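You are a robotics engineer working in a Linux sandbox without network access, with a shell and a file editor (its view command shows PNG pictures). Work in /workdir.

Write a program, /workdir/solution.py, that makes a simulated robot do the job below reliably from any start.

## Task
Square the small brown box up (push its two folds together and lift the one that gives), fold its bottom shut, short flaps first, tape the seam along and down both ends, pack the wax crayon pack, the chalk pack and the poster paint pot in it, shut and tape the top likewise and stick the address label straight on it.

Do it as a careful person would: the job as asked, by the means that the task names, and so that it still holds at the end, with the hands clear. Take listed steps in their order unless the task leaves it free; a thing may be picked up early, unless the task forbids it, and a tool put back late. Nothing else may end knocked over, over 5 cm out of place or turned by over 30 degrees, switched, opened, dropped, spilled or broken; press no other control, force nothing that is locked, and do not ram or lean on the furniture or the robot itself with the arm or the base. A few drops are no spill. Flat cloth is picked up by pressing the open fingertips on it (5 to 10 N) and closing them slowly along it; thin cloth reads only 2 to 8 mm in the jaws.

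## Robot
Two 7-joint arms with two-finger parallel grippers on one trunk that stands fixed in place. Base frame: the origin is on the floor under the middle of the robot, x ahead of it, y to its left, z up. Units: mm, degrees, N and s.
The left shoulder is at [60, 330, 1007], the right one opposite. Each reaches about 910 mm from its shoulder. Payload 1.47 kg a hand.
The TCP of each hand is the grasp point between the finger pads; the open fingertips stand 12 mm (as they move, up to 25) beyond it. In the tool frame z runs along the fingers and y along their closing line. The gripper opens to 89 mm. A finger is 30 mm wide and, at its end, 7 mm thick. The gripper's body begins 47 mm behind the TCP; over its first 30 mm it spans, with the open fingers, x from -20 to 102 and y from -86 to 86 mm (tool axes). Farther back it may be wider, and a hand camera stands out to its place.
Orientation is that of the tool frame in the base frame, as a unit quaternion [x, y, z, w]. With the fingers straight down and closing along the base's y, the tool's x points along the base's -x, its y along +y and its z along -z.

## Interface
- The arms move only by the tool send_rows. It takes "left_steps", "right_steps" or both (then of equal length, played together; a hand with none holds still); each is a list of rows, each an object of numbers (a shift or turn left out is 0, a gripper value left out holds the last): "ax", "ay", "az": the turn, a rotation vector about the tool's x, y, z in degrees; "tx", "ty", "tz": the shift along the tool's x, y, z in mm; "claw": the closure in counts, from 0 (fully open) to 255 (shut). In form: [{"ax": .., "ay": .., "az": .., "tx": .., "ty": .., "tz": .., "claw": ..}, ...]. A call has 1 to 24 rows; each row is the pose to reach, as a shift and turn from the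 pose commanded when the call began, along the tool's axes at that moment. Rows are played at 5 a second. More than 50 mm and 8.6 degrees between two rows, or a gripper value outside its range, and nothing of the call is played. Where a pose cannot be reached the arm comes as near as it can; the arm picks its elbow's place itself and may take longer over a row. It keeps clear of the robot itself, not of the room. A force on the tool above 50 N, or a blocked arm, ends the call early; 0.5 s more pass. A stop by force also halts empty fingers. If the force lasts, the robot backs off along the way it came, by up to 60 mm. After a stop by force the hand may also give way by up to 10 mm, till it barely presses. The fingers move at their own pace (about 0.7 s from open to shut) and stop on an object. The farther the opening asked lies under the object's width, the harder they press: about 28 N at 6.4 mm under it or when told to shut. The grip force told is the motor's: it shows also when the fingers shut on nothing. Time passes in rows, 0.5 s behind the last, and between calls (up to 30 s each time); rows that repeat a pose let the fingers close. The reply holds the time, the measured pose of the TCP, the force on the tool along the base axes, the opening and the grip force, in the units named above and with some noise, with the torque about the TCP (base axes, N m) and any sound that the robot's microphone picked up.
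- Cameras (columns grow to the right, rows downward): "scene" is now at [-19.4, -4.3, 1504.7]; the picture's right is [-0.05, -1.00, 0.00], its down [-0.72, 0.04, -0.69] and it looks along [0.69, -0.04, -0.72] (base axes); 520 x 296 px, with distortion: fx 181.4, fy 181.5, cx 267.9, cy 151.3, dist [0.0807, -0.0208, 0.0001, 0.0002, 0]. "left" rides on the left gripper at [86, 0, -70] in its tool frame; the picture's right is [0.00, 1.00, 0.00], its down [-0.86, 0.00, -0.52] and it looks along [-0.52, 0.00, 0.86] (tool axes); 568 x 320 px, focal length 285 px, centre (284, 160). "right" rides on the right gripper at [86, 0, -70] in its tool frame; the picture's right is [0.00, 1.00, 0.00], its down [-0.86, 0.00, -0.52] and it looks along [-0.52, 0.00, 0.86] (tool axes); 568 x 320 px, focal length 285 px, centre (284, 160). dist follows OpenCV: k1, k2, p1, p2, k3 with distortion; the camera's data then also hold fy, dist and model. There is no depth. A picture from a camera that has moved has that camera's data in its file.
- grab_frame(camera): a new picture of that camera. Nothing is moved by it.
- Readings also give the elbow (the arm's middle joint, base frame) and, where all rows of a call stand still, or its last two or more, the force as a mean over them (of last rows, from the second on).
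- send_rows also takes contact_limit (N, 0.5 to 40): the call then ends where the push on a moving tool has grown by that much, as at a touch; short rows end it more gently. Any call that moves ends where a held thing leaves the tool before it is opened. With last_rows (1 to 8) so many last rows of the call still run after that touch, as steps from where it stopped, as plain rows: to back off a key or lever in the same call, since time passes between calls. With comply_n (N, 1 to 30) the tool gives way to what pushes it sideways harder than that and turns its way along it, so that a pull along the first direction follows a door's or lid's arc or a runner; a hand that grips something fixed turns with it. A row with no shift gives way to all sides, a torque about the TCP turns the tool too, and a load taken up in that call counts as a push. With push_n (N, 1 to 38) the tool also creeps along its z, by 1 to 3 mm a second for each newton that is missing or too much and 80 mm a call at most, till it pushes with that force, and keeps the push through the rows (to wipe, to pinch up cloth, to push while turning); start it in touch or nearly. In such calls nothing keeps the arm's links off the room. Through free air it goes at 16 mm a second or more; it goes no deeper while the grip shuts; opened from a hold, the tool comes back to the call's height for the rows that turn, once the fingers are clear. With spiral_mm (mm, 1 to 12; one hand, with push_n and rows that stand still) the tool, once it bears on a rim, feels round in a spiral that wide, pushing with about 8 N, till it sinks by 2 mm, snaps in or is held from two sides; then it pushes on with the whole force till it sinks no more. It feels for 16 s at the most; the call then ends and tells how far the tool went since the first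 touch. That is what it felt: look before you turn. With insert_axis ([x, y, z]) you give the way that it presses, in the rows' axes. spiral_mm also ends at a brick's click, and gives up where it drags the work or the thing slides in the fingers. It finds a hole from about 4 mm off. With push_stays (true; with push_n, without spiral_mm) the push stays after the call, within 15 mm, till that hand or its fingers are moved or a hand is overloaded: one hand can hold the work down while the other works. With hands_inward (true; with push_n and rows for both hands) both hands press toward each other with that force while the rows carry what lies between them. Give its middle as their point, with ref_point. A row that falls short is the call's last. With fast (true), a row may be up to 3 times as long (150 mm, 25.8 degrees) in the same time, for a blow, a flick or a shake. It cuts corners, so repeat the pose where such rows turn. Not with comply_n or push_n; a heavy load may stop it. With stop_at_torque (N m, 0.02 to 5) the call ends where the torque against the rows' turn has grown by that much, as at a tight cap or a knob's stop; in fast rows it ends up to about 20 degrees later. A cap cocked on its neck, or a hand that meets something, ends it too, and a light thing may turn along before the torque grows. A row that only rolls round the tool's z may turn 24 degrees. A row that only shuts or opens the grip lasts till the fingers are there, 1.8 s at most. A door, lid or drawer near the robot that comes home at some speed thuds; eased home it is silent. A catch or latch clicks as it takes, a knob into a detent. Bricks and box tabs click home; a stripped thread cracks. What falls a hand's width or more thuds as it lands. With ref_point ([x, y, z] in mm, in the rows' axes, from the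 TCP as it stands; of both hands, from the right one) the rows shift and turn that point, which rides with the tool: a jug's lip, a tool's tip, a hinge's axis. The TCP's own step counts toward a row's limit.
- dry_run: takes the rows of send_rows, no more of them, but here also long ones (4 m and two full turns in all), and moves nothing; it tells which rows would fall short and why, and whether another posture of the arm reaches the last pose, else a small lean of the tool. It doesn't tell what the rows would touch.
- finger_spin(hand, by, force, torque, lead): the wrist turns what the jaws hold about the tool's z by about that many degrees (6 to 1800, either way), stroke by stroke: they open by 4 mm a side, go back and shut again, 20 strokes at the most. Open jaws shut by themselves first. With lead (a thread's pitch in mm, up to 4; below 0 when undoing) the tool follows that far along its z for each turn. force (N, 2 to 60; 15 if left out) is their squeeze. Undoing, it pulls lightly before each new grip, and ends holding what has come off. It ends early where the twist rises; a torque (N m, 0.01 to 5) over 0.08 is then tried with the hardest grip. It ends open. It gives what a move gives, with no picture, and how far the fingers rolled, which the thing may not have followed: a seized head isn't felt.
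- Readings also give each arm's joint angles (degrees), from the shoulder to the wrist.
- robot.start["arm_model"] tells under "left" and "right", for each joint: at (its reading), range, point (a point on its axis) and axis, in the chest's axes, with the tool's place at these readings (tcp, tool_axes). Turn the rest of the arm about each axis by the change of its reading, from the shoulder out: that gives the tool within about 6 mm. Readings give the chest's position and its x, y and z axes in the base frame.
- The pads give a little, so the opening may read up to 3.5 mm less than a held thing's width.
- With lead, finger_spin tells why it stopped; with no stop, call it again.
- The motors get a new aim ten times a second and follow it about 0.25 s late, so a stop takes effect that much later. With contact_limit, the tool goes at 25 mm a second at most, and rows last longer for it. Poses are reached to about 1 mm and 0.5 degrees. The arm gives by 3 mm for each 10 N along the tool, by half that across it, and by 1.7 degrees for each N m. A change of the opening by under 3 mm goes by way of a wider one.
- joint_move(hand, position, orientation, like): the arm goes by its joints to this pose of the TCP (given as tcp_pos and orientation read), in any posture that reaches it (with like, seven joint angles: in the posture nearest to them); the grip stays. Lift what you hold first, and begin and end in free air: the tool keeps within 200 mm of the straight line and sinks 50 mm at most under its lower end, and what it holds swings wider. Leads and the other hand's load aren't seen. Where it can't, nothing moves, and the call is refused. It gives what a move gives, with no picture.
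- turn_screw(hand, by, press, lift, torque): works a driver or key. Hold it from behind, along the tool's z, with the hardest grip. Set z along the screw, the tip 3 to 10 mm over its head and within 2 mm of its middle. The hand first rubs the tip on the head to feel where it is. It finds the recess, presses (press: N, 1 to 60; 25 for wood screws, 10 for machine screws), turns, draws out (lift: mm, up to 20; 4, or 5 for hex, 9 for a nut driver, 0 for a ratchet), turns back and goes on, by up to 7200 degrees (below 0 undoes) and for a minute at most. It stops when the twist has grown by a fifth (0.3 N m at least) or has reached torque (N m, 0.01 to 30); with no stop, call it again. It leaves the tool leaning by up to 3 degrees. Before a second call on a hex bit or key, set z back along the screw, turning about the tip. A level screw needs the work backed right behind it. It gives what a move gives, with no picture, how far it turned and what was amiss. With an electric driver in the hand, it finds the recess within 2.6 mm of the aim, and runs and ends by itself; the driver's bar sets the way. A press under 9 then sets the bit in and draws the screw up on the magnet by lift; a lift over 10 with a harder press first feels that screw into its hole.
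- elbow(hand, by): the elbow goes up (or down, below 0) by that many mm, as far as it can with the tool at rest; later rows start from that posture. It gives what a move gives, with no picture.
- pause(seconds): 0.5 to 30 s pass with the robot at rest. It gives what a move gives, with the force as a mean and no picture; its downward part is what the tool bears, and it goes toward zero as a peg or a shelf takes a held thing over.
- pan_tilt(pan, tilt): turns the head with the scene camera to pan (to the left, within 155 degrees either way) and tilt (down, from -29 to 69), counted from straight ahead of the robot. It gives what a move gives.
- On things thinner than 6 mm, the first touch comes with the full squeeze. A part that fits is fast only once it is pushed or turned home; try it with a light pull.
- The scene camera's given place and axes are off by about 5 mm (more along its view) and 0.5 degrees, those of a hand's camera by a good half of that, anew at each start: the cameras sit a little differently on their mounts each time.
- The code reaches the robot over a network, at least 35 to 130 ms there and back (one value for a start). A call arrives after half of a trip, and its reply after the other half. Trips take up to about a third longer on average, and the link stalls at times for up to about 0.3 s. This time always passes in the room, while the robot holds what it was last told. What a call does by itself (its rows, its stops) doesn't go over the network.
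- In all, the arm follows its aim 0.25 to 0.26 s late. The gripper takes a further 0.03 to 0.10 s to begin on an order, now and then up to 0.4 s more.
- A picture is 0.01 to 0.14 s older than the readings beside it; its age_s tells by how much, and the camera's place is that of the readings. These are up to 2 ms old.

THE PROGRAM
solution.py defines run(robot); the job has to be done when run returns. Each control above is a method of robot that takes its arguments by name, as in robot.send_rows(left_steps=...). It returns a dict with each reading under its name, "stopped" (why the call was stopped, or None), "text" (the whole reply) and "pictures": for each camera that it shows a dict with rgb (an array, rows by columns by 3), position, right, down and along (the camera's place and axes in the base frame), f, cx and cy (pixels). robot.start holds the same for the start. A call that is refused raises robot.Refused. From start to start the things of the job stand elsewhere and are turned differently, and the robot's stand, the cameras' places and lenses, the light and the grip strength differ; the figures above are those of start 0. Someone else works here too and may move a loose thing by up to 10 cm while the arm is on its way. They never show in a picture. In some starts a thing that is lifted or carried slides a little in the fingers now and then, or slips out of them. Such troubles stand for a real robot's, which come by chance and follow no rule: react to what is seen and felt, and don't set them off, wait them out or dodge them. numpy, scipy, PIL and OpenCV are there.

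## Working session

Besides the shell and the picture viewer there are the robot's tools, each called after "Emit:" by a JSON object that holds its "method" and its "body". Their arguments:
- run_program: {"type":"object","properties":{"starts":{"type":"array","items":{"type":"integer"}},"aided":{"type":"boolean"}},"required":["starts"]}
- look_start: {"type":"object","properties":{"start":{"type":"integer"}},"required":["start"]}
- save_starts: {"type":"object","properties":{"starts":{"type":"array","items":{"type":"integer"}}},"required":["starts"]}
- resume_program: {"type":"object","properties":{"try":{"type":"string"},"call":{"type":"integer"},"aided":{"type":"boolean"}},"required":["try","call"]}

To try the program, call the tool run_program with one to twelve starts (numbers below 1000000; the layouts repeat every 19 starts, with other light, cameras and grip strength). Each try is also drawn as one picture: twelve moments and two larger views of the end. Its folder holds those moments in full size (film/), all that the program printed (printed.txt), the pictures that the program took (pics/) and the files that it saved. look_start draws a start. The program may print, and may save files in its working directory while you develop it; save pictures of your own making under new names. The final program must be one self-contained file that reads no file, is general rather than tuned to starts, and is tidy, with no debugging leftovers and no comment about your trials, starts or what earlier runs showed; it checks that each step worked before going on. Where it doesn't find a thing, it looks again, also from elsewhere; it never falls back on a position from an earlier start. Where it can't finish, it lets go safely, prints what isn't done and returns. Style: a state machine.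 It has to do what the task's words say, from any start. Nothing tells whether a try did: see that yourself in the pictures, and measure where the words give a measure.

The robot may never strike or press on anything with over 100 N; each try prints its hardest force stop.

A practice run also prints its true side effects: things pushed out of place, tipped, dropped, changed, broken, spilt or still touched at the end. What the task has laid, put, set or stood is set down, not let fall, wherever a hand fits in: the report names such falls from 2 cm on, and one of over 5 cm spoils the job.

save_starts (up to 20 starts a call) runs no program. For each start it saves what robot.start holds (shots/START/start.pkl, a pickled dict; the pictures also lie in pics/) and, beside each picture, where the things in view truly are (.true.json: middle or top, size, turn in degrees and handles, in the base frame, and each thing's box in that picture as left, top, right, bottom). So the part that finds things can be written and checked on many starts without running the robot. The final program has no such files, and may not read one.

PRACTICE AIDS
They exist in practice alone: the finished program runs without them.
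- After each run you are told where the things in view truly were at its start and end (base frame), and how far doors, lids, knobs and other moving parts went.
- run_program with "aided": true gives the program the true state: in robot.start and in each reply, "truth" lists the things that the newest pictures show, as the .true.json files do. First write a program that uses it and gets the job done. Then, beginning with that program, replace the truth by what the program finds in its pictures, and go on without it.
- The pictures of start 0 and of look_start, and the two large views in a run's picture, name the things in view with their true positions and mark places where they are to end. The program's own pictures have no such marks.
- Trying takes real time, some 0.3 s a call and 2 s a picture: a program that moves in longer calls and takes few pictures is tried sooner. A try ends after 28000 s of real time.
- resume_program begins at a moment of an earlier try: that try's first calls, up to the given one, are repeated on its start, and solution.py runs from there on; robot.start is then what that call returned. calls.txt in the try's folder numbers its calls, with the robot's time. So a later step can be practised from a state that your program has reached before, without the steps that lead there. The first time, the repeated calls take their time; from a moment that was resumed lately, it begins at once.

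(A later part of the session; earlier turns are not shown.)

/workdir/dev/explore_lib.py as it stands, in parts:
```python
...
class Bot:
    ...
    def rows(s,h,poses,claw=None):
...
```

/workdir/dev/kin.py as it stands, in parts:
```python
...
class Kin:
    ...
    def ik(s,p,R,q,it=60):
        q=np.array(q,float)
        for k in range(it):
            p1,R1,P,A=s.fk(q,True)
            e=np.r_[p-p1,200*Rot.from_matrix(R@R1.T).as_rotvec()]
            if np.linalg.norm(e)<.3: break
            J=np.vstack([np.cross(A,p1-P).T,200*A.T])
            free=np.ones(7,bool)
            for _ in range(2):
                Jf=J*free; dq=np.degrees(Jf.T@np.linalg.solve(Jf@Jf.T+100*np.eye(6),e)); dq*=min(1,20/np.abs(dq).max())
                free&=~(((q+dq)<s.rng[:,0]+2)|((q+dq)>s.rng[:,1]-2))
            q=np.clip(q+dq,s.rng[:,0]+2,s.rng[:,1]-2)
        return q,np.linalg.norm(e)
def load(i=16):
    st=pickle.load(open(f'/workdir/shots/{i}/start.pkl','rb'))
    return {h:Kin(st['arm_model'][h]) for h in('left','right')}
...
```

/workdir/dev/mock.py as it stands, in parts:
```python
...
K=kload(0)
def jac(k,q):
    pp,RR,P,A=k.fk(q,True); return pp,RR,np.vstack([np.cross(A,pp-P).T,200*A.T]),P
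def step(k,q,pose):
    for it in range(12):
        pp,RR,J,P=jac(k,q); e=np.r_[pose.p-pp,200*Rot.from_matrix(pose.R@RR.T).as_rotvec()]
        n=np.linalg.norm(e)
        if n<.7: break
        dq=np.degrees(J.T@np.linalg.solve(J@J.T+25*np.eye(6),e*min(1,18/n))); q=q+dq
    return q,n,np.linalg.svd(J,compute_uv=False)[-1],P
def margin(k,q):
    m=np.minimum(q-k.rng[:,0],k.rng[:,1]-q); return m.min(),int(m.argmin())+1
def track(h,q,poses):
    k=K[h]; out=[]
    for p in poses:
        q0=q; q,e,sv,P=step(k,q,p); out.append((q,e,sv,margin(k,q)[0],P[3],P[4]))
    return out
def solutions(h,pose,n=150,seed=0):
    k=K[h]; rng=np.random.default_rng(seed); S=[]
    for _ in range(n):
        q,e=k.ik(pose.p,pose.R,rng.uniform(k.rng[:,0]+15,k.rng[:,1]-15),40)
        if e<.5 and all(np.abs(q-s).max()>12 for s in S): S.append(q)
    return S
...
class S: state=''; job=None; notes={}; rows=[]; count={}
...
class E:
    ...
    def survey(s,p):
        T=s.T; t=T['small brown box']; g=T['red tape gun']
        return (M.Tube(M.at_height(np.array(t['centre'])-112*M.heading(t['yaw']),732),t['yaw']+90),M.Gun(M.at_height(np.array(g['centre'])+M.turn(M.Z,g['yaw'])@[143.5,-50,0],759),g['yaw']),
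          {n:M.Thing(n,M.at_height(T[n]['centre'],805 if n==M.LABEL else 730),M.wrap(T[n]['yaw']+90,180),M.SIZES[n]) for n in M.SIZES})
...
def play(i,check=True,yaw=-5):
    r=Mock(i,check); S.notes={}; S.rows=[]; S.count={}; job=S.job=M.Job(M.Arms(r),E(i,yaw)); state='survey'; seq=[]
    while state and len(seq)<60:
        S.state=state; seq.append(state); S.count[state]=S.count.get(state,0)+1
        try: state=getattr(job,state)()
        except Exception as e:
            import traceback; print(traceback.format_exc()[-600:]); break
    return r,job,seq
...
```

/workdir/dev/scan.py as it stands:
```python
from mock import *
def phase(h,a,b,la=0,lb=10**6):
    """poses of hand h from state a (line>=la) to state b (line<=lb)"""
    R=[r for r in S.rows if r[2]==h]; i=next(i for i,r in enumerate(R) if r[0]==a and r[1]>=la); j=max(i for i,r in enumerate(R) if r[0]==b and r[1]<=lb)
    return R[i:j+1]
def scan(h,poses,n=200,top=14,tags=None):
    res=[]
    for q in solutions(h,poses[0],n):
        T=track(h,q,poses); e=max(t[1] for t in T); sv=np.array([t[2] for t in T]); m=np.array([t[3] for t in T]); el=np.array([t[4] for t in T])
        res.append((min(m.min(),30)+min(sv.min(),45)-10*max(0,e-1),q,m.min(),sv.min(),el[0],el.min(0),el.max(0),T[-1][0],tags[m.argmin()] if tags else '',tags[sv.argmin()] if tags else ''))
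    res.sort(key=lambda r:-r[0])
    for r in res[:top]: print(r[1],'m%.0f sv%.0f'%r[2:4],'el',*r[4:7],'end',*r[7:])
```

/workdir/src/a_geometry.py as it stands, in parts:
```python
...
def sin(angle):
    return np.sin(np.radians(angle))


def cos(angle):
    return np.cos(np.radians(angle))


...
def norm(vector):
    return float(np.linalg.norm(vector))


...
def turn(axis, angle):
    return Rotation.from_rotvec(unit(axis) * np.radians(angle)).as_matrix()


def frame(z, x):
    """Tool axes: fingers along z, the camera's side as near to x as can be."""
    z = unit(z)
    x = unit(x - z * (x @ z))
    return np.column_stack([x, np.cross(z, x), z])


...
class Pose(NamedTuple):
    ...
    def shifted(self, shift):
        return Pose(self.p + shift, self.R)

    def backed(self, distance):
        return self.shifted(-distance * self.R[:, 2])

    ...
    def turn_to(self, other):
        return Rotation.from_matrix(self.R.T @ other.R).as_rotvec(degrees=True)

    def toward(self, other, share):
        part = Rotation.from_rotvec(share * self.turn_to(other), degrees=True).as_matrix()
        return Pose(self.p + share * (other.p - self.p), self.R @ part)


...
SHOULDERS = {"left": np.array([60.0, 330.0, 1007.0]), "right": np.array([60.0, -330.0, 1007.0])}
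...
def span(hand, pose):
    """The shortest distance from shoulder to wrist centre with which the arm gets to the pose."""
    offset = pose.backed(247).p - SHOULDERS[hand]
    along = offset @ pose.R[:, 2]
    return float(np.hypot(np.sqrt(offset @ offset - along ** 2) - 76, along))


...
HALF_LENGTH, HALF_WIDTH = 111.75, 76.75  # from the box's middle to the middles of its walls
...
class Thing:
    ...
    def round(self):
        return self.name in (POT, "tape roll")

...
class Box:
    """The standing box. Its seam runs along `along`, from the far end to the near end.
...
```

```bash
cd /workdir; cat > /tmp/a.py <<'E'
from scan import *
r,job,seq=play(0,False)
R=phase('left','turn_over1','turn_over1')
i=next(i for i,r in enumerate(R) if r[5]); R=R[i:-1]
scan('left',[r[3] for r in R],n=120,top=12,tags=[r[1] for r in R])
print('label')
R=phase('left','take_label1','stick_label1')
i=next(i for i,r in enumerate(R) if r[5]); R=R[i:]
scan('left',[r[3] for r in R],n=120,top=12,tags=[r[1] for r in R])
print('right tape')
R=phase('right','take_gun1','lay_gun1')
R=[r for r in R if r[1]>=R[0][1]+7]
scan('right',[r[3] for r in R],n=120,top=12,tags=[r[1] for r in R])
E
time dev/py /tmp/a.py; grep -n "" solution.py | sed -n '745,812p' | cut -c1-150 | grep -n "arms.go" | head -30
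```

```text
[  68.   23.  -37.  163.   -6.  -93. -167.] m2 sv61 el [ 146.  200. 1261.] [118.  43. 980.] [ 319.  303. 1261.] end [ -3.  25.  44. 163.   4. -92. -17.] 861 883
[-107.  -24.  138.  163.   -5.  -93. -164.] m-43 sv63 el [ 140.  190. 1257.] [105.  40. 977.] [ 312.  291. 1260.] end [-178.  -23.  218.  163.    4.  -92.  -14.] 883 855
[-41.  77.  84. 165.  -3. -85. 104.] m-45 sv56 el [ 312.  477. 1066.] [176. 186. 737.] [ 358.  477. 1066.] end [ -6. 159. 133. 164.  -5. -89. 195.] 880 883
[-39.  65.  80. 164.  -5. -86. 116.] m-47 sv51 el [ 303.  459. 1121.] [195. 173. 744.] [ 354.  459. 1121.] end [-16. 154. 122. 163.  -5. -90. 202.] 875 883
[-41. 115.  95. 165.   1. -84.  65.] m-50 sv62 el [297. 465. 888.] [147. 184. 730.] [316. 465. 888.] end [ 21. 165. 162. 164.  -5. -88. 185.] 880 875
[ 143.  -59. -102.  164.   -5.  -86.  123.] m-51 sv50 el [ 296.  445. 1148.] [209. 166. 750.] [ 350.  445. 1148.] end [ 159. -150.  -64.  163.   -5.  -90.  206.] 875 883
[ 139. -114.  -85.  165.    1.  -84.   65.] m-52 sv62 el [298. 467. 892.] [147. 185. 731.] [318. 467. 892.] end [ 201. -165.  -19.  164.   -5.  -88.  185.] 880 875
[-119.  -21.  150.  163.   -6.  -92. -170.] m-60 sv57 el [ 154.  212. 1264.] [136.  48. 983.] [ 329.  327. 1264.] end [-193.  -30.  235.  163.    3.  -93.  -24.] 883 883
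[ 156.  -34. -120.  164.   -6.  -89.  151.] m-69 sv56 el [ 248.  363. 1235.] [248. 139. 801.] [ 338.  408. 1235.] end [ 149. -129.  -79.  163.   -4.  -92.  230.] 875 855
[-23.  33.  59. 164.  -6. -89. 152.] m-70 sv56 el [ 245.  359. 1238.] [245. 137. 804.] [ 339.  411. 1238.] end [-32. 128. 101. 163.  -4. -92. 231.] 875 855
[ -5.  23.  40. 163.  -7. -90. 165.] m-84 sv64 el [ 215.  310. 1260.] [215. 119. 857.] [ 348.  440. 1260.] end [-34. 112.  95. 163.  -4. -93. 248.] 875 855
[ 13.  20.  21. 163.  -6. -91. 173.] m-100 sv72 el [ 197.  280. 1266.] [197. 102. 919.] [ 355.  453. 1266.] end [-35.  94.  89. 162.  -2. -94. 266.] 875 855
label
[-103.  -50.  125.  139.   29.  -63.  120.] m32 sv44 el [ 158.  102. 1171.] [  75.   61. 1014.] [ 226.  152. 1245.] end [-82. -29. 132. 144.  10. -45. 111.] 1049 1051
[ 84.  61. -65. 140.  26. -58. 134.] m26 sv43 el [ 134.   70. 1132.] [ 44.  46. 972.] [ 211.  129. 1226.] end [108.  37. -62. 145.  -0. -44. 126.] 1050 1050
[ 67.  43. -44. 137.  30. -68. 110.] m27 sv42 el [ 181.  134. 1196.] [ 100.   80. 1037.] [ 243.  169. 1254.] end [ 86.  25. -34. 144.  17. -46. 100.] 1049 1051
[ 44.  35. -17. 135.  30. -75.  93.] m20 sv47 el [ 221.  198. 1220.] [ 143.  119. 1055.] [ 281.  198. 1260.] end [ 60.  22.  -4. 142.  26. -50.  84.] 1049 1051
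[-94. -64. 112. 141.  24. -57. 139.] m20 sv43 el [ 126.   61. 1116.] [ 33.  43. 956.] [ 207.  120. 1216.] end [-70. -40. 114. 145.  -4. -44. 132.] 1050 1050
[ 89.  71. -73. 142.  21. -54. 148.] m17 sv47 el [ 115.   49. 1088.] [ 17.  37. 932.] [ 201.  105. 1197.] end [114.  47. -72. 144. -11. -45. 143.] 1050 1050
[  65.    9.  -42.  138. -151.   56. -101.] m12 sv50 el [ 127.  268. 1290.] [ 106.  131. 1134.] [ 257.  268. 1290.] end [  76.    9.  -29.  130. -154.   24. -105.] 1066 1077
[  45.    7.  -21.  139. -151.   58. -104.] m11 sv52 el [ 133.  283. 1292.] [ 117.  168. 1147.] [ 276.  283. 1292.] end [  56.    8.   -9.  131. -152.   25. -109.] 1066 1077
[ 92.  81. -79. 143.  15. -52. 162.] m10 sv57 el [ 102.   38. 1044.] [ -5.  33. 907.] [ 194.   83. 1160.] end [116.  57. -80. 143. -21. -47. 159.] 1050 1050
[  15.    7.    9.  139. -152.   59. -106.] m8 sv54 el [ 140.  300. 1292.] [ 132.  220. 1149.] [ 305.  300. 1292.] end [  26.    8.   21.  131. -150.   27. -114.] 1066 1077
[ -7.  43.  41. 131.  22. -88.  61.] m7 sv65 el [ 290.  325. 1195.] [ 249.  202. 1029.] [ 337.  325. 1226.] end [  8.  36.  56. 138.  36. -63.  51.] 1049 1051
[ -86.  -21.  109.  137. -149.   50.  -89.] m4 sv46 el [ 100.  205. 1274.] [  80.   89. 1110.] [ 236.  223. 1284.] end [ -77.  -14.  124.  129. -159.   21.  -94.] 1075 1053
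right tape
[ 31.  62. -89.  92.  89.  77. -71.] m13 sv47 el [ 309. -243. 1146.] [ -34. -431. 1038.] [ 353. -208. 1304.] end [  42.   57. -102.   84.   57.  103.   10.] 803 766
[ 113.  -32. -128.   98.  -17.   35.  -20.] m13 sv44 el [ 169. -484. 1238.] [  -2. -559. 1113.] [ 285. -356. 1303.] end [ 131.  -15. -140.   88.   -9.   80.   51.] 803 766
[ 21.  35. -58.  94.  60.  52. -65.] m13 sv45 el [ 255. -303. 1230.] [ -66. -398. 1097.] [ 344. -245. 1305.] end [ 44.  36. -83.  87.  35.  89.  22.] 803 766
[  9.  27. -39.  95.  47.  45. -59.] m12 sv45 el [ 234. -338. 1248.] [ -81. -417. 1115.] [ 336. -290. 1305.] end [ 36.  22. -64.  88.  20.  82.  31.] 803 766
[ -2.  24. -26.  96.  39.  41. -55.] m12 sv45 el [ 223. -358. 1254.] [ -91. -430. 1125.] [ 330. -298. 1305.] end [ 25.  16. -47.  88.  12.  81.  37.] 803 766
[-21.  22.  -3.  97.  26.  37. -47.] m11 sv45 el [ 207. -389. 1259.] [-107. -458. 1134.] [ 317. -248. 1304.] end [  2.  12. -19.  89.   4.  80.  42.] 803 766
[ 98. -67. -90.  93. -70.  59.   6.] m10 sv46 el [ 150. -589. 1123.] [ 102. -624. 1014.] [ 295. -505. 1219.] end [105. -44. -89.  86. -44.  94.  73.] 799 766
[-82.  58.  83.  94. -60.  52.   2.] m10 sv46 el [ 149. -572. 1156.] [  93. -620.  999.] [ 276. -477. 1247.] end [-74.  33.  80.  87. -33.  87.  67.] 799 766
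[ 99. -56. -99.  94. -57.  51.   2.] m10 sv45 el [ 149. -568. 1163.] [  91. -618.  985.] [ 273. -469. 1252.] end [ 107.  -31. -102.   87.  -30.   86.   65.] 799 766
[-72.  36.  59.  97. -25.  37. -15.] m14 sv38 el [ 163. -501. 1228.] [   7. -576. 1107.] [ 281. -362. 1302.] end [-55.  16.  47.  88. -12.  81.  53.] 803 811
[-40.  23.  19.  98.  13.  35. -39.] m5 sv45 el [ 194. -420. 1257.] [-114. -486. 1134.] [ 305. -175. 1303.] end [-17.  12.   2.  89.  -0.  80.  45.] 803 766
[ 131.  -24. -151.   98.    5.   34.  -34.] m-0 sv45 el [ 187. -436. 1255.] [-118. -501. 1131.] [ 300. -146. 1302.] end [ 155.  -12. -168.   89.   -2.   80.   47.] 803 766
7:751:        arms.go("right", [Pose(HOME["right"].p + 100 * X, upright(-60)), view], FULL_OPENING, gently=True)
14:758:                arms.go("right", within_reach("right", grasp.backed(110)), gently=True)
15:759:        arms.go("right", grasp.backed(55), 44)
16:760:        need(not arms.go("right", grasp, touch=10), "the fingers came down on the gun")
19:763:        arms.go("right", self.gun.hand(self.gun_grasp, 25, 4), step=10, swing=3)
22:766:        arms.go("right", within_reach("right", self.gun.hand(self.gun_grasp, 70, 15)), step=10, swing=3)
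23:767:        arms.go("right", self.gun_aloft(), step=25, swing=6, gently=True)
36:780:        arms.go("right", [at(-150, 30, 5), at(-142, -58, lean)], step=25, swing=6, gently=True)
37:781:        need(arms.go("right", at(-108, -58, lean), touch=2), "the roller did not meet the box")
42:786:        arms.go("right", [at(-121.3, -58, lean), at(-121.3, -5, lean), *corner, at(-98, 17, -5)], step=5, loaded=True)
43:787:        need(arms.go("right", at(-98, 2, -5), touch=2.5, loaded=True), "the roller did not meet the seam")
45:789:        arms.go("right", [at(-90, 9, -5), at(0, 9, -5)], step=6, loaded=True)
50:794:        arms.go("left", [hold.shifted(45 * Z + 70 * box.along + 20 * box.across), hold.shifted(25 * Z)], 0)
51:795:        arms.go("left", hold.shifted(4 * Z), step=10)
54:798:        arms.go("right", [at(40, 8.5, 10), at(70, 8, 30), at(108, 7, 50)], step=7, loaded=True)
55:799:        arms.go("right", [at(116, 4.5, 57), at(121, -0.5, 64), at(123, -8, 70)], step=3, swing=3, loaded=True)
59:803:            arms.go("right", at(end, down, 70), step=5, loaded=True)
63:807:            arms.go("right", at(end + max(0, blade - 12), down, tilt), step=8, swing=3, loaded=True)
66:810:        arms.go("right", at(152, down, tilt), step=6, loaded=True)
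67:811:        arms.go("right", [at(165, 40, 30), at(0, 80, 10)], step=20)
real	0m29.912s
user	0m29.722s
sys	0m0.148s
```

```bash
cd /workdir; cat > /tmp/a.py <<'E'
from scan import *
r,job,seq=play(0,False)
R=phase('left','turn_over1','turn_over1')
lines=sorted({r[1] for r in R}); print(lines)
R=[r for r in R if 861<=r[1]<883]
i=next(i for i,r in enumerate(R) if r[3].p[2]<890); R=R[i:]
print(R[0][3].p,R[-1][3].p)
for roll in (0,180):
    print('roll',roll)
    scan('left',[r[3]._replace(R=r[3].R@M.turn(M.Z,roll)) for r in R],n=150,top=9,tags=[r[1] for r in R])
E
time dev/py /tmp/a.py
```

```text
[854, 855, 861, 863, 869, 873, 874, 875, 879, 880, 883, 884]
[ 400. -151.  881.] [527. -76. 879.]
roll 0
[  89.   56.  -25.  127.   34.  -79. -163.] m8 sv73 el [  86.   60. 1130.] [ 86.  36. 972.] [ 303.  194. 1165.] end [ 25.  58.  24. 120.   4. -87. -20.] 880 863
[ 125.   88.  -63.  134.   34.  -54. -116.] m4 sv44 el [-69.  62. 992.] [-69.  34. 867.] [ 226.  110. 1154.] end [ 59.  55. -15. 122.  16. -83.  10.] 863 863
[  76.   53.  -11.  126.   30.  -84. -173.] m1 sv78 el [ 133.   74. 1141.] [133.  47. 982.] [ 327.  234. 1155.] end [ 13.  64.  38. 120.  -1. -87. -34.] 863 863
[  95.   28.  -30.  135. -149.   66.    2.] m-0 sv86 el [  70.  150. 1244.] [  70.   56. 1107.] [ 216.  208. 1249.] end [  43.   26.    2.  132. -169.   69.  175.] 880 873
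[  62.   24.    2.  137. -154.   73.   -9.] m-1 sv92 el [ 136.  182. 1254.] [ 136.   96. 1126.] [ 272.  270. 1254.] end [   9.   32.   34.  133. -175.   72.  161.] 875 873
[ -67.  -73.  129.  131.   37.  -64. -136.] m-3 sv57 el [ -18.   48. 1063.] [-18.  33. 924.] [ 254.  136. 1166.] end [-133.  -54.  178.  121.   12.  -85.    0.] 880 863
[ 113.   36.  -48.  134. -146.   60.   11.] m-5 sv83 el [  15.  129. 1222.] [  15.   42. 1082.] [ 194.  187. 1246.] end [  56.   27.  -11.  132. -167.   68.  180.] 875 873
[ -66.  -37.  131.  134. -146.   59.   12.] m-6 sv83 el [  12.  128. 1220.] [  12.   42. 1080.] [ 193.  186. 1246.] end [-124.  -27.  169.  132. -167.   68.  180.] 875 873
[-126.  -24. -170.  137. -155.   74.  -11.] m-7 sv94 el [ 151.  190. 1253.] [ 151.  109. 1125.] [ 294.  301. 1253.] end [-182.  -37. -135.  133. -178.   72.  154.] 880 873
roll 180
[ 142.   92.  -76.  126. -149.   26. -114.] m9 sv50 el [-139.  110.  985.] [-139.   49.  898.] [ 133.  132. 1224.] end [  86.   35.  -40.  131. -162.   64.   14.] 863 863
[ 95.  59. -31. 128.  35. -76.  22.] m8 sv70 el [  65.   55. 1121.] [ 65.  34. 965.] [ 292.  180. 1168.] end [ 30.  56.  18. 120.   6. -87. 165.] 880 863
[ 80.  54. -15. 126.  31. -83.  10.] m8 sv77 el [ 121.   70. 1139.] [121.  44. 980.] [ 321.  223. 1159.] end [ 16.  62.  34. 120.   0. -87. 150.] 880 863
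[ -69.  -35.  134.  134. -146.   61. -170.] m4 sv84 el [  23.  132. 1226.] [  22.   44. 1085.] [ 196.  189. 1247.] end [-126.  -27.  171.  132. -167.   68.   -1.] 880 873
[ 62.  53.   4. 124.  26. -89.  -4.] m4 sv82 el [ 181.   94. 1143.] [181.  65. 985.] [ 352.  284. 1143.] end [  1.  77.  55. 121.  -9. -86. 127.] 861 863
[ 108.   33.  -42.  135. -147.   62. -172.] m3 sv84 el [  35.  136. 1232.] [  34.   46. 1091.] [ 201.  193. 1247.] end [  52.   27.   -7.  132. -167.   68.   -2.] 861 873
[ 47.  56.  21. 123.  19. -93. -18.] m0 sv84 el [ 232.  121. 1131.] [232.  92. 956.] [ 355.  331. 1131.] end [-10.  96.  71. 122. -18. -81. 103.] 861 863
[111.  70. -48. 130.  37. -66.  41.] m-4 sv59 el [  -8.   48. 1073.] [ -8.  33. 931.] [ 258.  141. 1167.] end [ 45.  54.   1. 121.  12. -85. 179.] 880 863
[-68. -71. 131. 131.  38. -66.  41.] m-5 sv59 el [  -9.   48. 1071.] [ -9.  33. 930.] [ 258.  140. 1167.] end [-134.  -54.  180.  121.   12.  -85.  179.] 880 863
real	0m15.741s
user	0m15.355s
sys	0m0.185s
```

```bash
cd /workdir; python - <<'E'
s=open('dev/mock.py').read()
s=s.replace("""dq=np.degrees(J.T@np.linalg.solve(J@J.T+25*np.eye(6),e*min(1,18/n))); q=q+dq""","""free=np.ones(7,bool)
        for _ in range(3):
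            Jf=J*free; dq=np.degrees(Jf.T@np.linalg.solve(Jf@Jf.T+25*np.eye(6),e*min(1,18/n))); bad=(q+dq<k.rng[:,0]+1)|(q+dq>k.rng[:,1]-1)
            if not (bad&free).any(): break
            free&=~bad
        q=np.clip(q+dq,k.rng[:,0]+1,k.rng[:,1]-1)""").replace("return q,n,np.linalg.svd(J,compute_uv=False)[-1],P","return q,n,np.linalg.svd(J*(np.minimum(q-k.rng[:,0],k.rng[:,1]-q)>2),compute_uv=False)[-1],P")
open('dev/mock.py','w').write(s)
E
cat > /tmp/a.py <<'E'
from scan import *
from sol import *
def path(y,ang,roll,pitch):
    box=Box(np.array([625.,y,732]),ang,True); goal=Box(box.foot,56,False)
    def turned(angle):
        share = np.clip((angle - 30) / 120, 0, 1)
        R = turn(Z, share * (goal.angle - box.angle)) @ turn(box.along, angle)
        middle = box.foot + share * (goal.foot - box.foot) + (90 + 45 * np.sqrt(abs(sin(angle)))) * Z
        return Pose(middle + R @ (100 * box.along - HALF_WIDTH * box.across - 71 * Z), R @ frame(-box.along*cos(pitch)-Z*sin(pitch), -Z)@turn(Z,roll))
    p=turned(0); K_=[p.backed(110).shifted(130*Z),p.backed(90),p]+[turned(a) for a in (2,6,*range(15,181,15))]+[turned(180).backed(90),turned(180).backed(110).shifted(100*Z)]
    out=[K_[0]]
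    for a,b in zip(K_,K_[1:]):
        n=int(max(norm(a.p-b.p)/30,norm(a.turn_to(b))/8))+1; out+=[a.toward(b,s) for s in np.arange(1,n+1)/n]
    return out
cases=[(-255,46),(-255,56),(-160,46),(-160,56)]
for pitch in (0,15):
  for roll in (0,180):
    print('pitch',pitch,'roll',roll); res=[]
    for like in solutions('left',path(-210,51,roll,pitch)[0],120):
        o=[]
        for y,a in cases:
            P=path(y,a,roll,pitch); q=K['left'].ik(*P[0],like)[0]; T=track('left',q,P)
            o.append((min(t[3] for t in T),min(t[2] for t in T),max(t[1] for t in T),min(t[4][1] for t in T)))
        o=np.array(o); res.append((np.minimum(o[:,0],15).mean()+np.minimum(o[:,1],50).min()/3-5*max(0,o[:,2].max()-1),like,o,T[-1][0]))
    res.sort(key=lambda r:-r[0])
    for r in res[:4]: print(r[1],'m',r[2][:,0],'sv',r[2][:,1],'e%.0f'%r[2][:,2].max(),'ely%.0f'%r[2][:,3].min(),r[3])
E
time dev/py /tmp/a.py
```

```text
pitch 0 roll 0
[ -48. -112.  105.  139.   19.  -47.  -81.] m [1. 1. 1. 1.] sv [40. 19. 59. 37.] e1 ely32 [-119.  -28.  154.  149.    3.  -83.   12.]
[131. 109. -74. 138.  21. -48. -85.] m [1. 1. 1. 1.] sv [38. 17. 58. 35.] e1 ely32 [ 63.  28. -28. 149.   3. -83.  12.]
[ 121.   86.  -62.  135.   33.  -58. -117.] m [7. 1. 2. 2.] sv [52. 17.  8. 49.] e1 ely32 [ 58.  27. -23. 149.   3. -83.  10.]
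[  90.   58.  -29.  129.   32.  -79. -158.] m [7. 1. 1. 1.] sv [71. 23.  3.  4.] e0 ely33 [ 12.  28.  27. 148.   2. -84. -12.]
pitch 0 roll 180
[ 59.  52.   4. 126.  22. -89.  -4.] m [7. 7. 1. 2.] sv [79. 50.  3. 78.] e0 ely44 [ -7.  36.  48. 148.   1. -85. 154.]
[ 97.  61. -37. 130.  33. -75.  29.] m [8. 7. 1. 1.] sv [68. 40.  3.  4.] e0 ely33 [ 12.  28.  27. 148.   2. -84. 168.]
[ 73.  53. -11. 127.  27. -85.   7.] m [6. 6. 1. 2.] sv [77. 47.  4. 79.] e0 ely43 [ -4.  34.  44. 148.   1. -85. 157.]
[ 85.  55. -23. 128.  30. -81.  17.] m [7. 7. 1. 1.] sv [73. 45.  4.  3.] e0 ely35 [ 14.  28.  25. 149.   2. -84. 168.]
pitch 15 roll 0
[ -55. -111.   83.  137.  -23.  -59.  -55.] m [1. 1. 1. 1.] sv [45. 22. 45. 34.] e0 ely32 [-92. -71. 124. 139.  29. -93.  53.]
[125.  82. -82. 140.  -9. -52. -93.] m [2. 3. 1. 1.] sv [33. 73. 18. 39.] e0 ely32 [ 88.  71. -56. 139.  29. -93.  53.]
[  87.   36.  -25.  137.   24.  -60. -170.] m [2. 1. 1. 1.] sv [33.  9. 39. 19.] e1 ely35 [-19.  77.  61. 139. -29. -94. -61.]
[  98.   40.  -38.  138.   21.  -57. -160.] m [1. 1. 1. 1.] sv [ 8.  6. 12. 10.] e1 ely34 [-19.  77.  61. 139. -29. -94. -61.]
pitch 15 roll 180
[ 12.  60.  63. 130.  23. -83. -52.] m [1. 1. 2. 1.] sv [60. 71. 73. 61.] e1 ely113 [-33. 109.  74. 143. -38. -76.  87.]
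[  4.  84.  80. 128.  14. -90. -78.] m [1. 1. 1. 2.] sv [59. 71. 58. 73.] e1 ely123 [-33. 108.  74. 143. -38. -77.  88.]
[ 22.  48.  49. 132.  26. -77. -37.] m [1. 1. 1. 1.] sv [64. 66. 62. 64.] e1 ely97 [-33. 109.  74. 143. -38. -76.  87.]
[ 64.  34.   1. 135.  27. -65.  -6.] m [1. 2. 1. 1.] sv [32. 33. 39. 39.] e1 ely56 [-19.  77.  61. 139. -29. -94. 119.]/workdir/dev/kin.py:26: RuntimeWarning: divide by zero encountered in scalar divide
  Jf=J*free; dq=np.degrees(Jf.T@np.linalg.solve(Jf@Jf.T+100*np.eye(6),e)); dq*=min(1,20/np.abs(dq).max())

real	1m33.553s
user	1m33.244s
sys	0m0.087s
```

```bash
cd /workdir; cat > /tmp/a.py <<'E'
from scan import *
from sol import *
print([round(float(np.clip(E(i).survey(0)[0].middle[1]+28,-999,0))) for i in range(19)])
def path(y,ang,roll=0):
    box=Box(np.array([625.,y,732]),ang,True); goal=Box(box.foot,56,False)
    def turned(angle):
        share = np.clip((angle - 30) / 120, 0, 1)
        R = turn(Z, share * (goal.angle - box.angle)) @ turn(box.along, angle)
        middle = box.foot + share * (goal.foot - box.foot) + (90 + 45 * np.sqrt(abs(sin(angle)))) * Z
        return Pose(middle + R @ (100 * box.along - HALF_WIDTH * box.across - 71 * Z), R @ frame(-box.along, -Z)@turn(Z,roll))
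    def off(p,b): return Pose(p.backed(80).p+110*Z,turn(b.across,-25)@p.R)
    p=turned(0); K_=[off(p,box),p.backed(70),p]+[turned(a) for a in (2,6,*range(15,181,15))]+[turned(180).backed(60),off(turned(180),goal)]
    assert K_[0].R[2,2]<0
    out=[K_[0]]; tag=[0]
    for i,(a,b) in enumerate(zip(K_,K_[1:])):
        n=int(max(norm(a.p-b.p)/30,norm(a.turn_to(b))/8))+1; out+=[a.toward(b,s) for s in np.arange(1,n+1)/n]; tag+=[i+1]*n
    return out,np.array(tag)
cases=[(-255,46),(-255,56),(-160,46),(-160,56)]
for roll in (0,180):
    res=[]
    for like in solutions('left',path(-210,51,roll)[0][0],150):
        o=[]
        for y,a in cases:
            P,tag=path(y,a,roll); q=K['left'].ik(*P[0],like)[0]; T=track('left',q,P); m=np.array([t[3] for t in T]); i=m.argmin()
            o.append((m.min(),min(t[2] for t in T),max(t[1] for t in T),min(t[4][1] for t in T),tag[i],margin(K['left'],T[i][0])[1]))
        o=np.array(o); res.append((np.minimum(o[:,0],15).mean()+np.minimum(o[:,1],50).min()/3-5*max(0,o[:,2].max()-1),like,o,T[-1][0]))
    res.sort(key=lambda r:-r[0])
    for r in res[:6]: print(r[1],'m',r[2][:,0],'sv',r[2][:,1],'e%.0f'%r[2][:,2].max(),'ely%.0f'%r[2][:,3].min(),r[3],'at',r[2][:,4],'j',r[2][:,5])
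E
sed -i 's/dq\*=min(1,20\/np.abs(dq).max())/dq*=min(1,20\/(np.abs(dq).max()+1e-9))/' dev/kin.py; time dev/py /tmp/a.py
```

```text
[-235, -340, -231, -236, -312, -231, -284, -238, -244, -340, -232, -333, -188, -249, -307, -160, -232, -371, -270]Traceback (most recent call last):
  File "/tmp/a.py", line 21, in <module>
    for like in solutions('left',path(-210,51,roll)[0][0],150):
                                 ~~~~^^^^^^^^^^^^^^
  File "/tmp/a.py", line 13, in path
    assert K_[0].R[2,2]<0
           ^^^^^^^^^^^^^^
AssertionError

real	0m1.557s
user	0m0.776s
sys	0m0.256s
```

```bash
cd /workdir; sed -i 's/turn(b.across,-25)/turn(b.across,25)/' /tmp/a.py; time dev/py /tmp/a.py
```

```text
[-235, -340, -231, -236, -312, -231, -284, -238, -244, -340, -232, -333, -188, -249, -307, -160, -232, -371, -270]
[  98.   46.  -44.  133.   11.  -45. -150.] m [13. 11.  5.  5.] sv [37. 31. 37. 37.] e0 ely33 [ 38.   3.  -1. 147.   5. -35.  -3.] at [17.  2. 17. 17.] j [6. 7. 6. 6.]
[  85.   39.  -26.  131.   19.  -47. -167.] m [9. 2. 2. 5.] sv [42. 22. 29. 37.] e0 ely33 [ 16.   4.  22. 147.   7. -35.  -5.] at [ 0.  2.  1. 17.] j [7. 7. 6. 6.]
[ -71.  -55.  121.  133.   -1.  -44. -129.] m [1. 2. 1. 6.] sv [36. 20. 37. 37.] e1 ely32 [-123.   -3.  159.  147.    3.  -35.   -0.] at [18.  2. 17. 17.] j [3. 2. 3. 6.]
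[ -95.  -40.  153.  131.   19.  -47. -167.] m [1. 1. 1. 1.] sv [36. 23. 30. 37.] e0 ely33 [-135.   -3.  172.  147.    4.  -35.   -2.] at [17. 17. 17. 17.] j [3. 3. 3. 3.]
[-62. -82.  98. 130. -24. -50. -84.] m [1. 1. 1. 1.] sv [36. 20. 36. 36.] e1 ely32 [-114.   -4.  150.  147.    2.  -35.    1.] at [1. 2. 2. 2.] j [2. 2. 2. 2.]
[ -63. -110.   81.  126.  -32.  -62.  -49.] m [1. 1. 1. 1.] sv [36. 20. 36. 36.] e1 ely32 [-114.   -4.  150.  147.    2.  -35.    1.] at [1. 1. 2. 2.] j [2. 2. 2. 2.]
[   7.  114.  101.  118.    9.  -90. -112.] m [1. 1. 1. 1.] sv [60. 46. 68. 72.] e0 ely136 [-20.  95. 112. 131.  39. -88.  67.] at [ 7. 17. 17. 17.] j [2. 2. 2. 2.]
[ 28.  47.  42. 126.  32. -64. -37.] m [ 1. 10.  1.  1.] sv [76. 51. 72. 33.] e1 ely84 [-34.  44.  94. 139.  46. -55. 111.] at [17.  1. 17.  1.] j [2. 6. 2. 6.]
[  6.  86.  80. 120.  23. -83. -82.] m [1. 1. 1. 1.] sv [72. 51. 72. 37.] e1 ely122 [-20.  95. 112. 131.  39. -88.  67.] at [17. 17. 17. 17.] j [2. 2. 2. 2.]
[ 19.  55.  54. 124.  32. -69. -48.] m [1. 1. 1. 2.] sv [79. 52. 72. 35.] e1 ely80 [-35.  39.  92. 140.  45. -52. 116.] at [17. 17. 17.  1.] j [2. 2. 2. 6.]
[ 72.  37. -11. 130.  24. -50.   1.] m [11. 11.  2.  5.] sv [55. 43.  7. 34.] e0 ely41 [ -8.   5.  47. 147.  11. -35. 170.] at [17. 17. 18. 18.] j [6. 6. 7. 7.]
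[ 47.  39.  19. 128.  30. -57. -19.] m [ 9. 12.  1.  3.] sv [69. 50.  6. 55.] e1 ely43 [-36.  26.  87. 143.  38. -44. 132.] at [ 1. 17. 18.  1.] j [6. 6. 7. 6.]
real	0m51.153s
user	0m50.613s
sys	0m0.256s
```

```bash
cd /workdir; cat > dev/cache.py <<'E'
import mock, pickle
from mock import *
mock.step=lambda k,q,p:(q,0,99,None); mock.nearest=lambda h,p,l:np.array(l,float)
C={}
for i in range(19):
    play(i,False,(0,-5,-9)[i%3]); C[i]=[(a,l,h,p.p,p.R,sw) for a,l,h,p,q,sw in S.rows]
pickle.dump(C,open('/tmp/rows.pkl','wb'))
E
time dev/py dev/cache.py; cat >> dev/scan.py <<'E'
def cached():
    C=pickle.load(open('/tmp/rows.pkl','rb')); return {i:[(a,l,h,M.Pose(p,R),None,sw) for a,l,h,p,R,sw in v] for i,v in C.items()}
def thin(R):
    out=[R[0]]
    for r in R[1:]:
        if M.norm(r[3].p-out[-1][3].p)>18 or M.norm(r[3].turn_to(out[-1][3]))>5: out.append(r)
    return out
def multi(h,paths,likes,top=6):
    res=[]
    for like in likes:
        o=[]
        for R in paths:
            P=[r[3] for r in R]; q=K[h].ik(*P[0],like)[0]; T=track(h,q,P); m=np.array([t[3] for t in T]); i=m.argmin(); sv=np.array([t[2] for t in T])
            o.append((m.min(),sv.min(),max(t[1] for t in T),R[i][1],margin(K[h],T[i][0])[1],R[sv.argmin()][1],*T[-1][0]))
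        o=np.array(o); res.append((np.minimum(o[:,0],15).mean()+np.minimum(o[:,1],50).min()/3-5*max(0,o[:,2].max()-1),like,o))
    res.sort(key=lambda r:-r[0])
    for r in res[:top]:
        o=r[2]; i=o[:,0].argmin(); print(r[1],'m',o[:,0],'sv',o[:,1],'e%.0f'%o[:,2].max(),'worst L%d j%d'%tuple(o[i,3:5]),'sv L%d'%o[o[:,1].argmin(),5],'end',o[0,6:])
E
cat > /tmp/a.py <<'E'
from scan import *
C=cached(); paths=[]
for i,n in ((0,1),(1,1),(2,2),(9,2),(15,1),(17,1),(12,2),(5,1)):
    S.rows=C[i]; R=phase('right','tape%d'%n,'tape%d'%n); allr=[r for r in C[i] if r[2]=='right']; k=next(j for j,r in enumerate(allr) if r is R[-1]); k0=next(j for j,r in enumerate(allr) if r is R[0])
    ext=[]
    for r in allr[k+1:]:
        if not r[0].startswith('lay_gun'): break
        ext.append(r)
    paths.append(thin([allr[k0-1]]+R+ext)); print(i,len(paths[-1]),paths[-1][0][3].p,paths[-1][0][3].R[:,2]*100)
multi('right',paths,solutions('right',paths[0][0][3],60),8)
E
time dev/py /tmp/a.py
```

```text
Traceback (most recent call last):
  File "/workdir/dev/mock.py", line 123, in play
    try: state=getattr(job,state)()
               ~~~~~~~~~~~~~~~~~~^^
  File "sol", line 996, in pass_on
TypeError: cannot unpack non-iterable NoneType object

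0 111 [ 600. -450. 1040.] [ 32.  88. -34.]
1 114 [ 600. -450. 1040.] [ 48.  81. -34.]
2 112 [ 600. -450. 1040.] [ 48.  81. -34.]
9 104 [ 600. -450. 1040.] [ 32.  88. -34.]
15 112 [ 600. -450. 1040.] [ 32.  88. -34.]
17 115 [ 600. -450. 1040.] [ 48.  81. -34.]
12 112 [ 600. -450. 1040.] [ 32.  88. -34.]
5 117 [ 600. -450. 1040.] [ 48.  81. -34.]
[-92.  80.  96.  99. -14.  66.  15.] m [ 5.  7.  8.  5. 15.  2. 12.  1.] sv [47. 44. 41. 39. 48. 46. 54.  1.] e1 worst L807 j7 sv L803 end [-74.  34.  81.  87. -33.  88.  67.]
[  98. -109.  -61.   96.  -48.   81.   36.] m [5. 1. 1. 2. 7. 1. 4. 1.] sv [38.  5. 16. 27. 48.  0. 40.  9.] e8 worst L807 j6 sv L803 end [110. -65. -71.  83. -65. 110.  83.]
[  97.  -38. -118.   97.   38.   75.  -19.] m [11.  1.  9. 11. 18.  1. 15.  1.] sv [25.  9. 29. 24. 46.  0. 34.  1.] e21 worst L823 j3 sv L799 end [ 142.  -13. -154.   89.   -6.   80.   49.]
[   7.  103. -115.   98. -160.  158.   19.] m [1. 1. 1. 1. 1. 1. 1. 1.] sv [0. 0. 0. 0. 0. 0. 0. 0.] e68 worst L828 j2 sv L828 end [ -15.  104. -174.   89. -173.  165.   51.]
[  -1.  115. -127.   96. -131.  149.   37.] m [1. 1. 1. 1. 1. 1. 1. 1.] sv [0. 0. 0. 0. 0. 0. 0. 0.] e69 worst L828 j2 sv L832 end [ -15.  104. -174.   89. -173.  165.   51.]
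[149. -24. 172.  94.  67.  97. -33.] m [1. 1. 1. 1. 1. 1. 1. 1.] sv [0. 0. 0. 0. 0. 0. 0. 0.] e154 worst L832 j1 sv L798 end [174. -12. 170.  89.   2.  80.  43.]
[170. -28. 145.  93.  75. 105. -35.] m [1. 1. 1. 1. 1. 1. 1. 1.] sv [0. 0. 0. 0. 0. 0. 0. 0.] e154 worst L826 j1 sv L799 end [174. -12. 170.  89.   2.  80.  43.]
[ 106.  -32. -132.   96.   47.   80.  -24.] m [6. 1. 2. 7. 1. 1. 2. 1.] sv [46.  9.  4. 21. 25.  0. 33.  1.] e201 worst L832 j3 sv L803 end [ 150.  -12. -163.   89.   -4.   80.   47.]
real	1m4.648s
user	1m3.958s
sys	0m0.464s

real	0m37.137s
user	0m36.852s
sys	0m0.204s
```

```bash
cd /workdir; cat >> dev/scan.py <<'E'
def sweep(h,pose,q0,stepdeg=14,n=12):
    k=K[h]; q0=k.ik(*pose,q0)[0]; out=[q0]
    for sgn in (1,-1):
        q=q0; prev=None
        for _ in range(n):
            for _ in range(3):
                v=np.linalg.svd(jac(k,q)[2])[2][-1]; v=v*(sgn*np.sign(v[np.abs(v).argmax()]) if prev is None else np.sign(v@prev)); prev=v
                q=step(k,q+v*stepdeg/3,pose)[0]
            if margin(k,q)[0]<3: break
            out=out+[q] if sgn>0 else [q]+out
    return out
E
cat > /tmp/b.py <<'E'
from scan import *
C=cached(); paths=[]
for i,n in ((0,1),(1,1),(2,2),(9,2),(15,1),(17,1),(12,2),(5,1)):
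    S.rows=C[i]; R=phase('right','tape%d'%n,'tape%d'%n); allr=[r for r in C[i] if r[2]=='right']; k=next(j for j,r in enumerate(allr) if r is R[-1]); k0=next(j for j,r in enumerate(allr) if r is R[0])
    paths.append(thin([allr[k0-1]]+R)); print(i,'span',min(M.span('right',r[3]) for r in R)//1,max(M.span('right',r[3]) for r in R)//1,end='; ')
print()
E
cat /tmp/b.py > /tmp/a.py; cat >> /tmp/a.py <<'E'
multi('right',paths,sweep('right',paths[0][0][3],[-92,80,96,99,-14,66,15],18,7),15)
R=paths[-1]; T=track('right',K['right'].ik(*R[0][3],[-92,80,96,99,-14,66,15])[0],[r[3] for r in R])
for r,t in list(zip(R,T))[::3]: print(r[1],r[3].p,t[0],round(t[2]),t[4],round(M.norm(t[5]-M.SHOULDERS['right'])))
E
time dev/py /tmp/a.py
```

```text
0 span 156.0 578.0; 1 span 175.0 572.0; 2 span 168.0 587.0; 9 span 158.0 588.0; 15 span 209.0 557.0; 17 span 196.0 552.0; 12 span 194.0 567.0; 5 span 211.0 543.0; 
[-87.  99. 109.  97. -36.  74.  29.] m [ 8.  2.  4.  9. 16.  2. 14.  1.] sv [51. 22. 48. 44. 59.  7. 57.  8.] e1 worst L807 j7 sv L803 end [-83.  81. 104. 130. -19.   8. 116.]
[-90.  90. 103.  98. -25.  69.  23.] m [ 6.  4.  8.  7. 16.  2. 13.  1.] sv [51. 38. 55. 46. 64. 34. 58.  1.] e1 worst L803 j6 sv L803 end [-84.  75. 106. 131.   5.   7.  97.]
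[-92.  80.  96.  99. -14.  66.  15.] m [ 5.  7.  8.  5. 15.  2. 12.  1.] sv [53. 47. 55. 53. 63.  7. 56.  1.] e1 worst L807 j7 sv L803 end [-86.  69. 108. 130.  27.   9.  81.]
[-93.  71.  91.  99.  -2.  65.   7.] m [ 4.  8.  7.  5. 15.  2.  2.  1.] sv [50. 50. 53. 53. 48. 50. 41.  3.] e1 worst L803 j6 sv L803 end [-88.  62. 109. 127.  49.  14.  64.]
[-92.  61.  85.  99.  10.  65.  -1.] m [1. 9. 5. 1. 6. 4. 1. 1.] sv [17. 21. 29. 25. 15. 11. 24.  3.] e1 worst L799 j2 sv L803 end [-58.  97. 131. 102. 111. -43. -25.]
[-83. 107. 117.  96. -46.  80.  35.] m [10.  1.  1.  9. 11.  1.  9.  1.] sv [45.  4. 25. 35. 52.  0. 47.  9.] e11 worst L811 j7 sv L807 end [-80.  88. 104. 128. -43.  12. 134.]
[-87.  44.  69.  97.  31.  71. -15.] m [11.  1.  9. 11. 18.  1. 11.  1.] sv [53. 34. 43. 10. 48.  2. 18.  0.] e16 worst L799 j3 sv L807 end [-103.   26.  105.  123.   87.   45.   46.]
[-90.  52.  78.  98.  21.  68.  -8.] m [12.  5.  9. 14. 18.  1. 17.  1.] sv [40. 25. 20. 46. 28.  4. 34.  0.] e20 worst L807 j5 sv L807 end [-95.  42. 106. 124.  76.  31.  49.]
[-81.  37.  59.  97.  40.  76. -20.] m [11.  2.  3. 10. 18.  1. 15.  1.] sv [22.  9. 15. 33. 45.  0. 40.  1.] e21 worst L811 j5 sv L799 end [-113.   14.  110.  123.   95.   57.   47.]
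[-73.  31.  47.  96.  47.  81. -24.] m [6. 2. 1. 7. 1. 1. 3. 1.] sv [45.  9. 16. 17. 25.  0. 35.  1.] e20 worst L803 j5 sv L799 end [-74.  -9.  60. 124. 106.  77.  50.]
[-64.  27.  34.  95.  53.  85. -27.] m [ 6.  3.  1.  8.  3.  1. 11.  1.] sv [43. 62. 18. 12. 56.  0. 17.  0.] e21 worst L807 j5 sv L799 end [-60.  -6.  47. 124. 105.  74.  49.]
767 [ 600. -450. 1040.] [-99.  80.  97. 111. -16.  51.  17.] 89 [  66. -622. 1065.] 469
780 [ 634. -426. 1059.] [-94.  76.  95. 109.  -8.  44.  34.] 87 [  93. -616. 1083.] 475
780 [ 659. -408. 1073.] [-90.  73.  94. 108.  -2.  39.  47.] 87 [ 113. -609. 1097.] 479
780 [ 686. -389. 1088.] [-85.  69.  93. 107.   5.  33.  61.] 87 [ 134. -598. 1114.] 484
780 [ 712. -371. 1102.] [-81.  65.  92. 105.  12.  27.  74.] 85 [ 154. -584. 1132.] 490
780 [ 745. -347. 1121.] [-74.  59.  89. 101.  21.  21.  91.] 81 [ 181. -557. 1157.] 505
780 [ 772. -371. 1049.] [-68.  65.  80.  93.  23.  27.  96.] 77 [ 209. -560. 1122.] 531
786 [ 756. -357. 1036.] [-70.  65.  81.  98.  25.  25.  99.] 79 [ 201. -565. 1123.] 514
786 [ 745. -346. 1090.] [-73.  60.  85. 101.  26.  24. 100.] 79 [ 186. -559. 1150.] 506
789 [ 711. -315. 1084.] [-78.  61.  91. 112.  26.  15.  94.] 81 [ 164. -569. 1151.] 463
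789 [ 662. -268. 1084.] [-83.  61.  98. 126.  29.   6.  93.] 79 [ 141. -576. 1154.] 407
798 [ 617. -227. 1087.] [-86.  63. 105. 137.  28.  -5.  90.] 75 [ 130. -581. 1151.] 356
798 [ 574. -186. 1089.] [-85.  64. 109. 147.  25. -18.  86.] 71 [ 130. -580. 1152.] 309
798 [ 529. -145. 1082.] [-81.  62. 111. 156.  19. -33.  81.] 66 [ 146. -569. 1162.] 264
798 [ 486. -105. 1066.] [-72.  56. 108. 162.  15. -50.  78.] 58 [ 179. -537. 1184.] 231
799 [ 446.  -68. 1044.] [-56.  47. 100. 165.  12. -67.  76.] 51 [ 219. -475. 1213.] 216
799 [ 417.  -41. 1001.] [-29.  44.  77. 164.   7. -87.  70.] 54 [ 269. -387. 1211.] 223
803 [417. -40. 941.] [ 92.  49. -53. 161.   9. -94. 148.] 8 [  92.  -88. 1177.] 240
807 [449. -70. 985.] [ 86.  31. -64. 161. -15. -87. 159.] 52 [ 119. -161. 1245.] 236
807 [ 480.  -99. 1010.] [ 77.  21. -68. 157. -33. -80. 174.] 39 [ 135. -219. 1273.] 256
811 [ 454.  -75. 1079.] [ 82. -24. -54. 165. -11. -48. 137.] 40 [  90. -425. 1287.] 219
811 [ 477.  -96. 1121.] [ 77. -35. -52. 160. -11. -35. 134.] 49 [  70. -475. 1267.] 241
811 [ 518. -134. 1133.] [ 82. -43. -63. 154. -17. -25. 134.] 65 [  82. -517. 1238.] 273
811 [ 558. -172. 1145.] [ 86. -51. -70. 146. -19. -15. 133.] 77 [  95. -549. 1206.] 311
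811 [ 599. -210. 1158.] [ 90. -57. -74. 137. -19.  -5. 132.] 84 [ 110. -569. 1178.] 355
real	0m12.739s
user	0m12.533s
sys	0m0.156s
```

```bash
cd /workdir; cat /tmp/b.py > /tmp/a.py; cat >> /tmp/a.py <<'E'
L=sweep('right',paths[0][0][3],[-40,24,0,95,68,100,-33],18,9)
for l in L: multi('right',paths,[l],1)
E
time dev/py /tmp/a.py
```

```text
0 span 156.0 578.0; 1 span 175.0 572.0; 2 span 168.0 587.0; 9 span 158.0 588.0; 15 span 209.0 557.0; 17 span 196.0 552.0; 12 span 194.0 567.0; 5 span 211.0 543.0; 
[ 15.  73. -98.  96. 132. 150. -25.] m [2. 1. 2. 4. 1. 1. 1. 1.] sv [50.  9. 12. 43. 24.  0. 38.  4.] e22 worst L799 j5 sv L799 end [  82.   29. -105.  126.  119.   95.   56.]
[ 15.  65. -92.  94. 119. 144. -30.] m [5. 1. 2. 6. 1. 1. 2. 1.] sv [49.  9. 13. 26. 24.  0. 37.  1.] e21 worst L807 j1 sv L807 end [  85.   23. -106.  125.  115.   90.   54.]
[ 15.  57. -84.  93. 108. 136. -34.] m [11.  1.  1. 10. 18.  1. 15.  1.] sv [21.  9. 17. 26. 27.  0. 30.  1.] e20 worst L810 j1 sv L799 end [ 65. -14. -69. 123.  95.  58.  47.]
[ 13.  48. -75.  93.  99. 128. -36.] m [11.  2.  9. 10. 18.  1. 15.  1.] sv [55.  9. 29. 49. 59.  0. 58.  1.] e21 worst L799 j5 sv L799 end [ 53.  -9. -59. 123.  98.  63.  47.]
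[  9.  40. -65.  93.  90. 120. -37.] m [11.  7.  9. 10. 18.  1. 15.  1.] sv [64. 42. 55. 56. 61.  0. 66.  0.] e21 worst L807 j5 sv L799 end [ 38.  -6. -47. 124. 100.  65.  48.]
[  2.  34. -53.  93.  83. 113. -36.] m [10.  6.  9. 10. 17.  1. 14.  1.] sv [65. 48. 58. 60. 64.  0. 70.  0.] e21 worst L807 j5 sv L799 end [ 26.  -5. -35. 124. 101.  67.  48.]
[ -6.  29. -40.  93.  78. 107. -36.] m [10.  6.  8. 10. 17.  1. 14.  1.] sv [66. 52. 62. 63. 67.  0. 71.  1.] e20 worst L807 j5 sv L799 end [ 13.  -5. -23. 124. 101.  68.  48.]
[-16.  26. -27.  93.  73. 103. -34.] m [ 9.  5.  8. 10. 16.  1. 14.  1.] sv [65. 57. 62. 63. 70.  4. 70.  1.] e21 worst L807 j5 sv L807 end [  1.  -4. -11. 124. 102.  69.  48.]
[-26.  24. -13.  94.  68.  98. -33.] m [ 9.  3.  8.  9. 15.  1. 14.  1.] sv [61. 64. 58. 61. 71.  0. 67.  0.] e50 worst L811 j5 sv L799 end [-12.  -4.   2. 124. 102.  70.  48.]
[-37.  24.  -0.  94.  64.  95. -32.] m [ 8.  1.  8.  9. 14.  1. 14.  1.] sv [55. 10. 50. 57. 62.  4. 61.  0.] e21 worst L807 j5 sv L807 end [-26.  -4.  15. 124. 103.  71.  48.]
[-47.  24.  13.  94.  60.  91. -30.] m [ 7.  2.  7.  9. 11.  1. 14.  1.] sv [47.  9. 37. 49. 50.  0. 50.  0.] e21 worst L811 j5 sv L799 end [-39.  -5.  27. 124. 103.  72.  49.]
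[-58.  26.  27.  95.  56.  87. -28.] m [ 7.  1.  3.  8.  6.  1. 14.  1.] sv [43. 10. 17. 36. 51.  0. 18.  0.] e21 worst L807 j5 sv L799 end [-52.  -6.  40. 124. 104.  73.  49.]
[-68.  29.  40.  95.  51.  83. -26.] m [6. 2. 3. 7. 3. 1. 8. 1.] sv [44. 61. 12.  7. 55.  0. 21.  1.] e21 worst L803 j5 sv L799 end [-65.  -7.  52. 124. 105.  75.  49.]
[-77.  33.  52.  96.  45.  79. -23.] m [ 5.  1.  1.  6.  3.  1. 15.  1.] sv [46.  9. 16. 30. 34.  0. 28.  0.] e21 worst L799 j5 sv L807 end [-80. -11.  65. 124. 108.  79.  50.]
[-84.  39.  63.  97.  37.  74. -18.] m [11.  1.  9. 10. 18.  1. 14.  1.] sv [45.  9. 37. 17. 53.  0. 31.  1.] e20 worst L811 j5 sv L799 end [-110.   17.  108.  123.   93.   54.   46.]
[-88.  47.  73.  98.  27.  70. -12.] m [12.  1.  9. 12. 18.  1.  9.  1.] sv [49. 34. 36. 23. 41.  5. 18.  0.] e15 worst L803 j5 sv L803 end [-99.  33. 105. 123.  83.  39.  47.]
[-91.  56.  81.  99.  16.  67.  -5.] m [12.  7.  9. 14. 18.  1. 17.  1.] sv [29. 13. 10. 26. 15.  4. 25.  2.] e19 worst L811 j5 sv L807 end [-93.  48. 107. 124.  70.  26.  51.]
[-93.  65.  87.  99.   5.  65.   2.] m [ 5.  9.  7.  2. 11.  3.  1.  1.] sv [26. 38. 45. 34. 25. 35. 41.  3.] e1 worst L799 j2 sv L803 end [-91.  54. 108. 125.  63.  20.  55.]
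[-92.  75.  93.  99.  -7.  65.  10.] m [ 4.  8.  7.  5. 15.  2.  6.  1.] sv [54. 51. 54. 55. 59.  7. 56.  3.] e1 worst L803 j6 sv L803 end [-87.  65. 109. 128.  40.  11.  71.]
real	0m21.701s
user	0m21.476s
sys	0m0.192s
```

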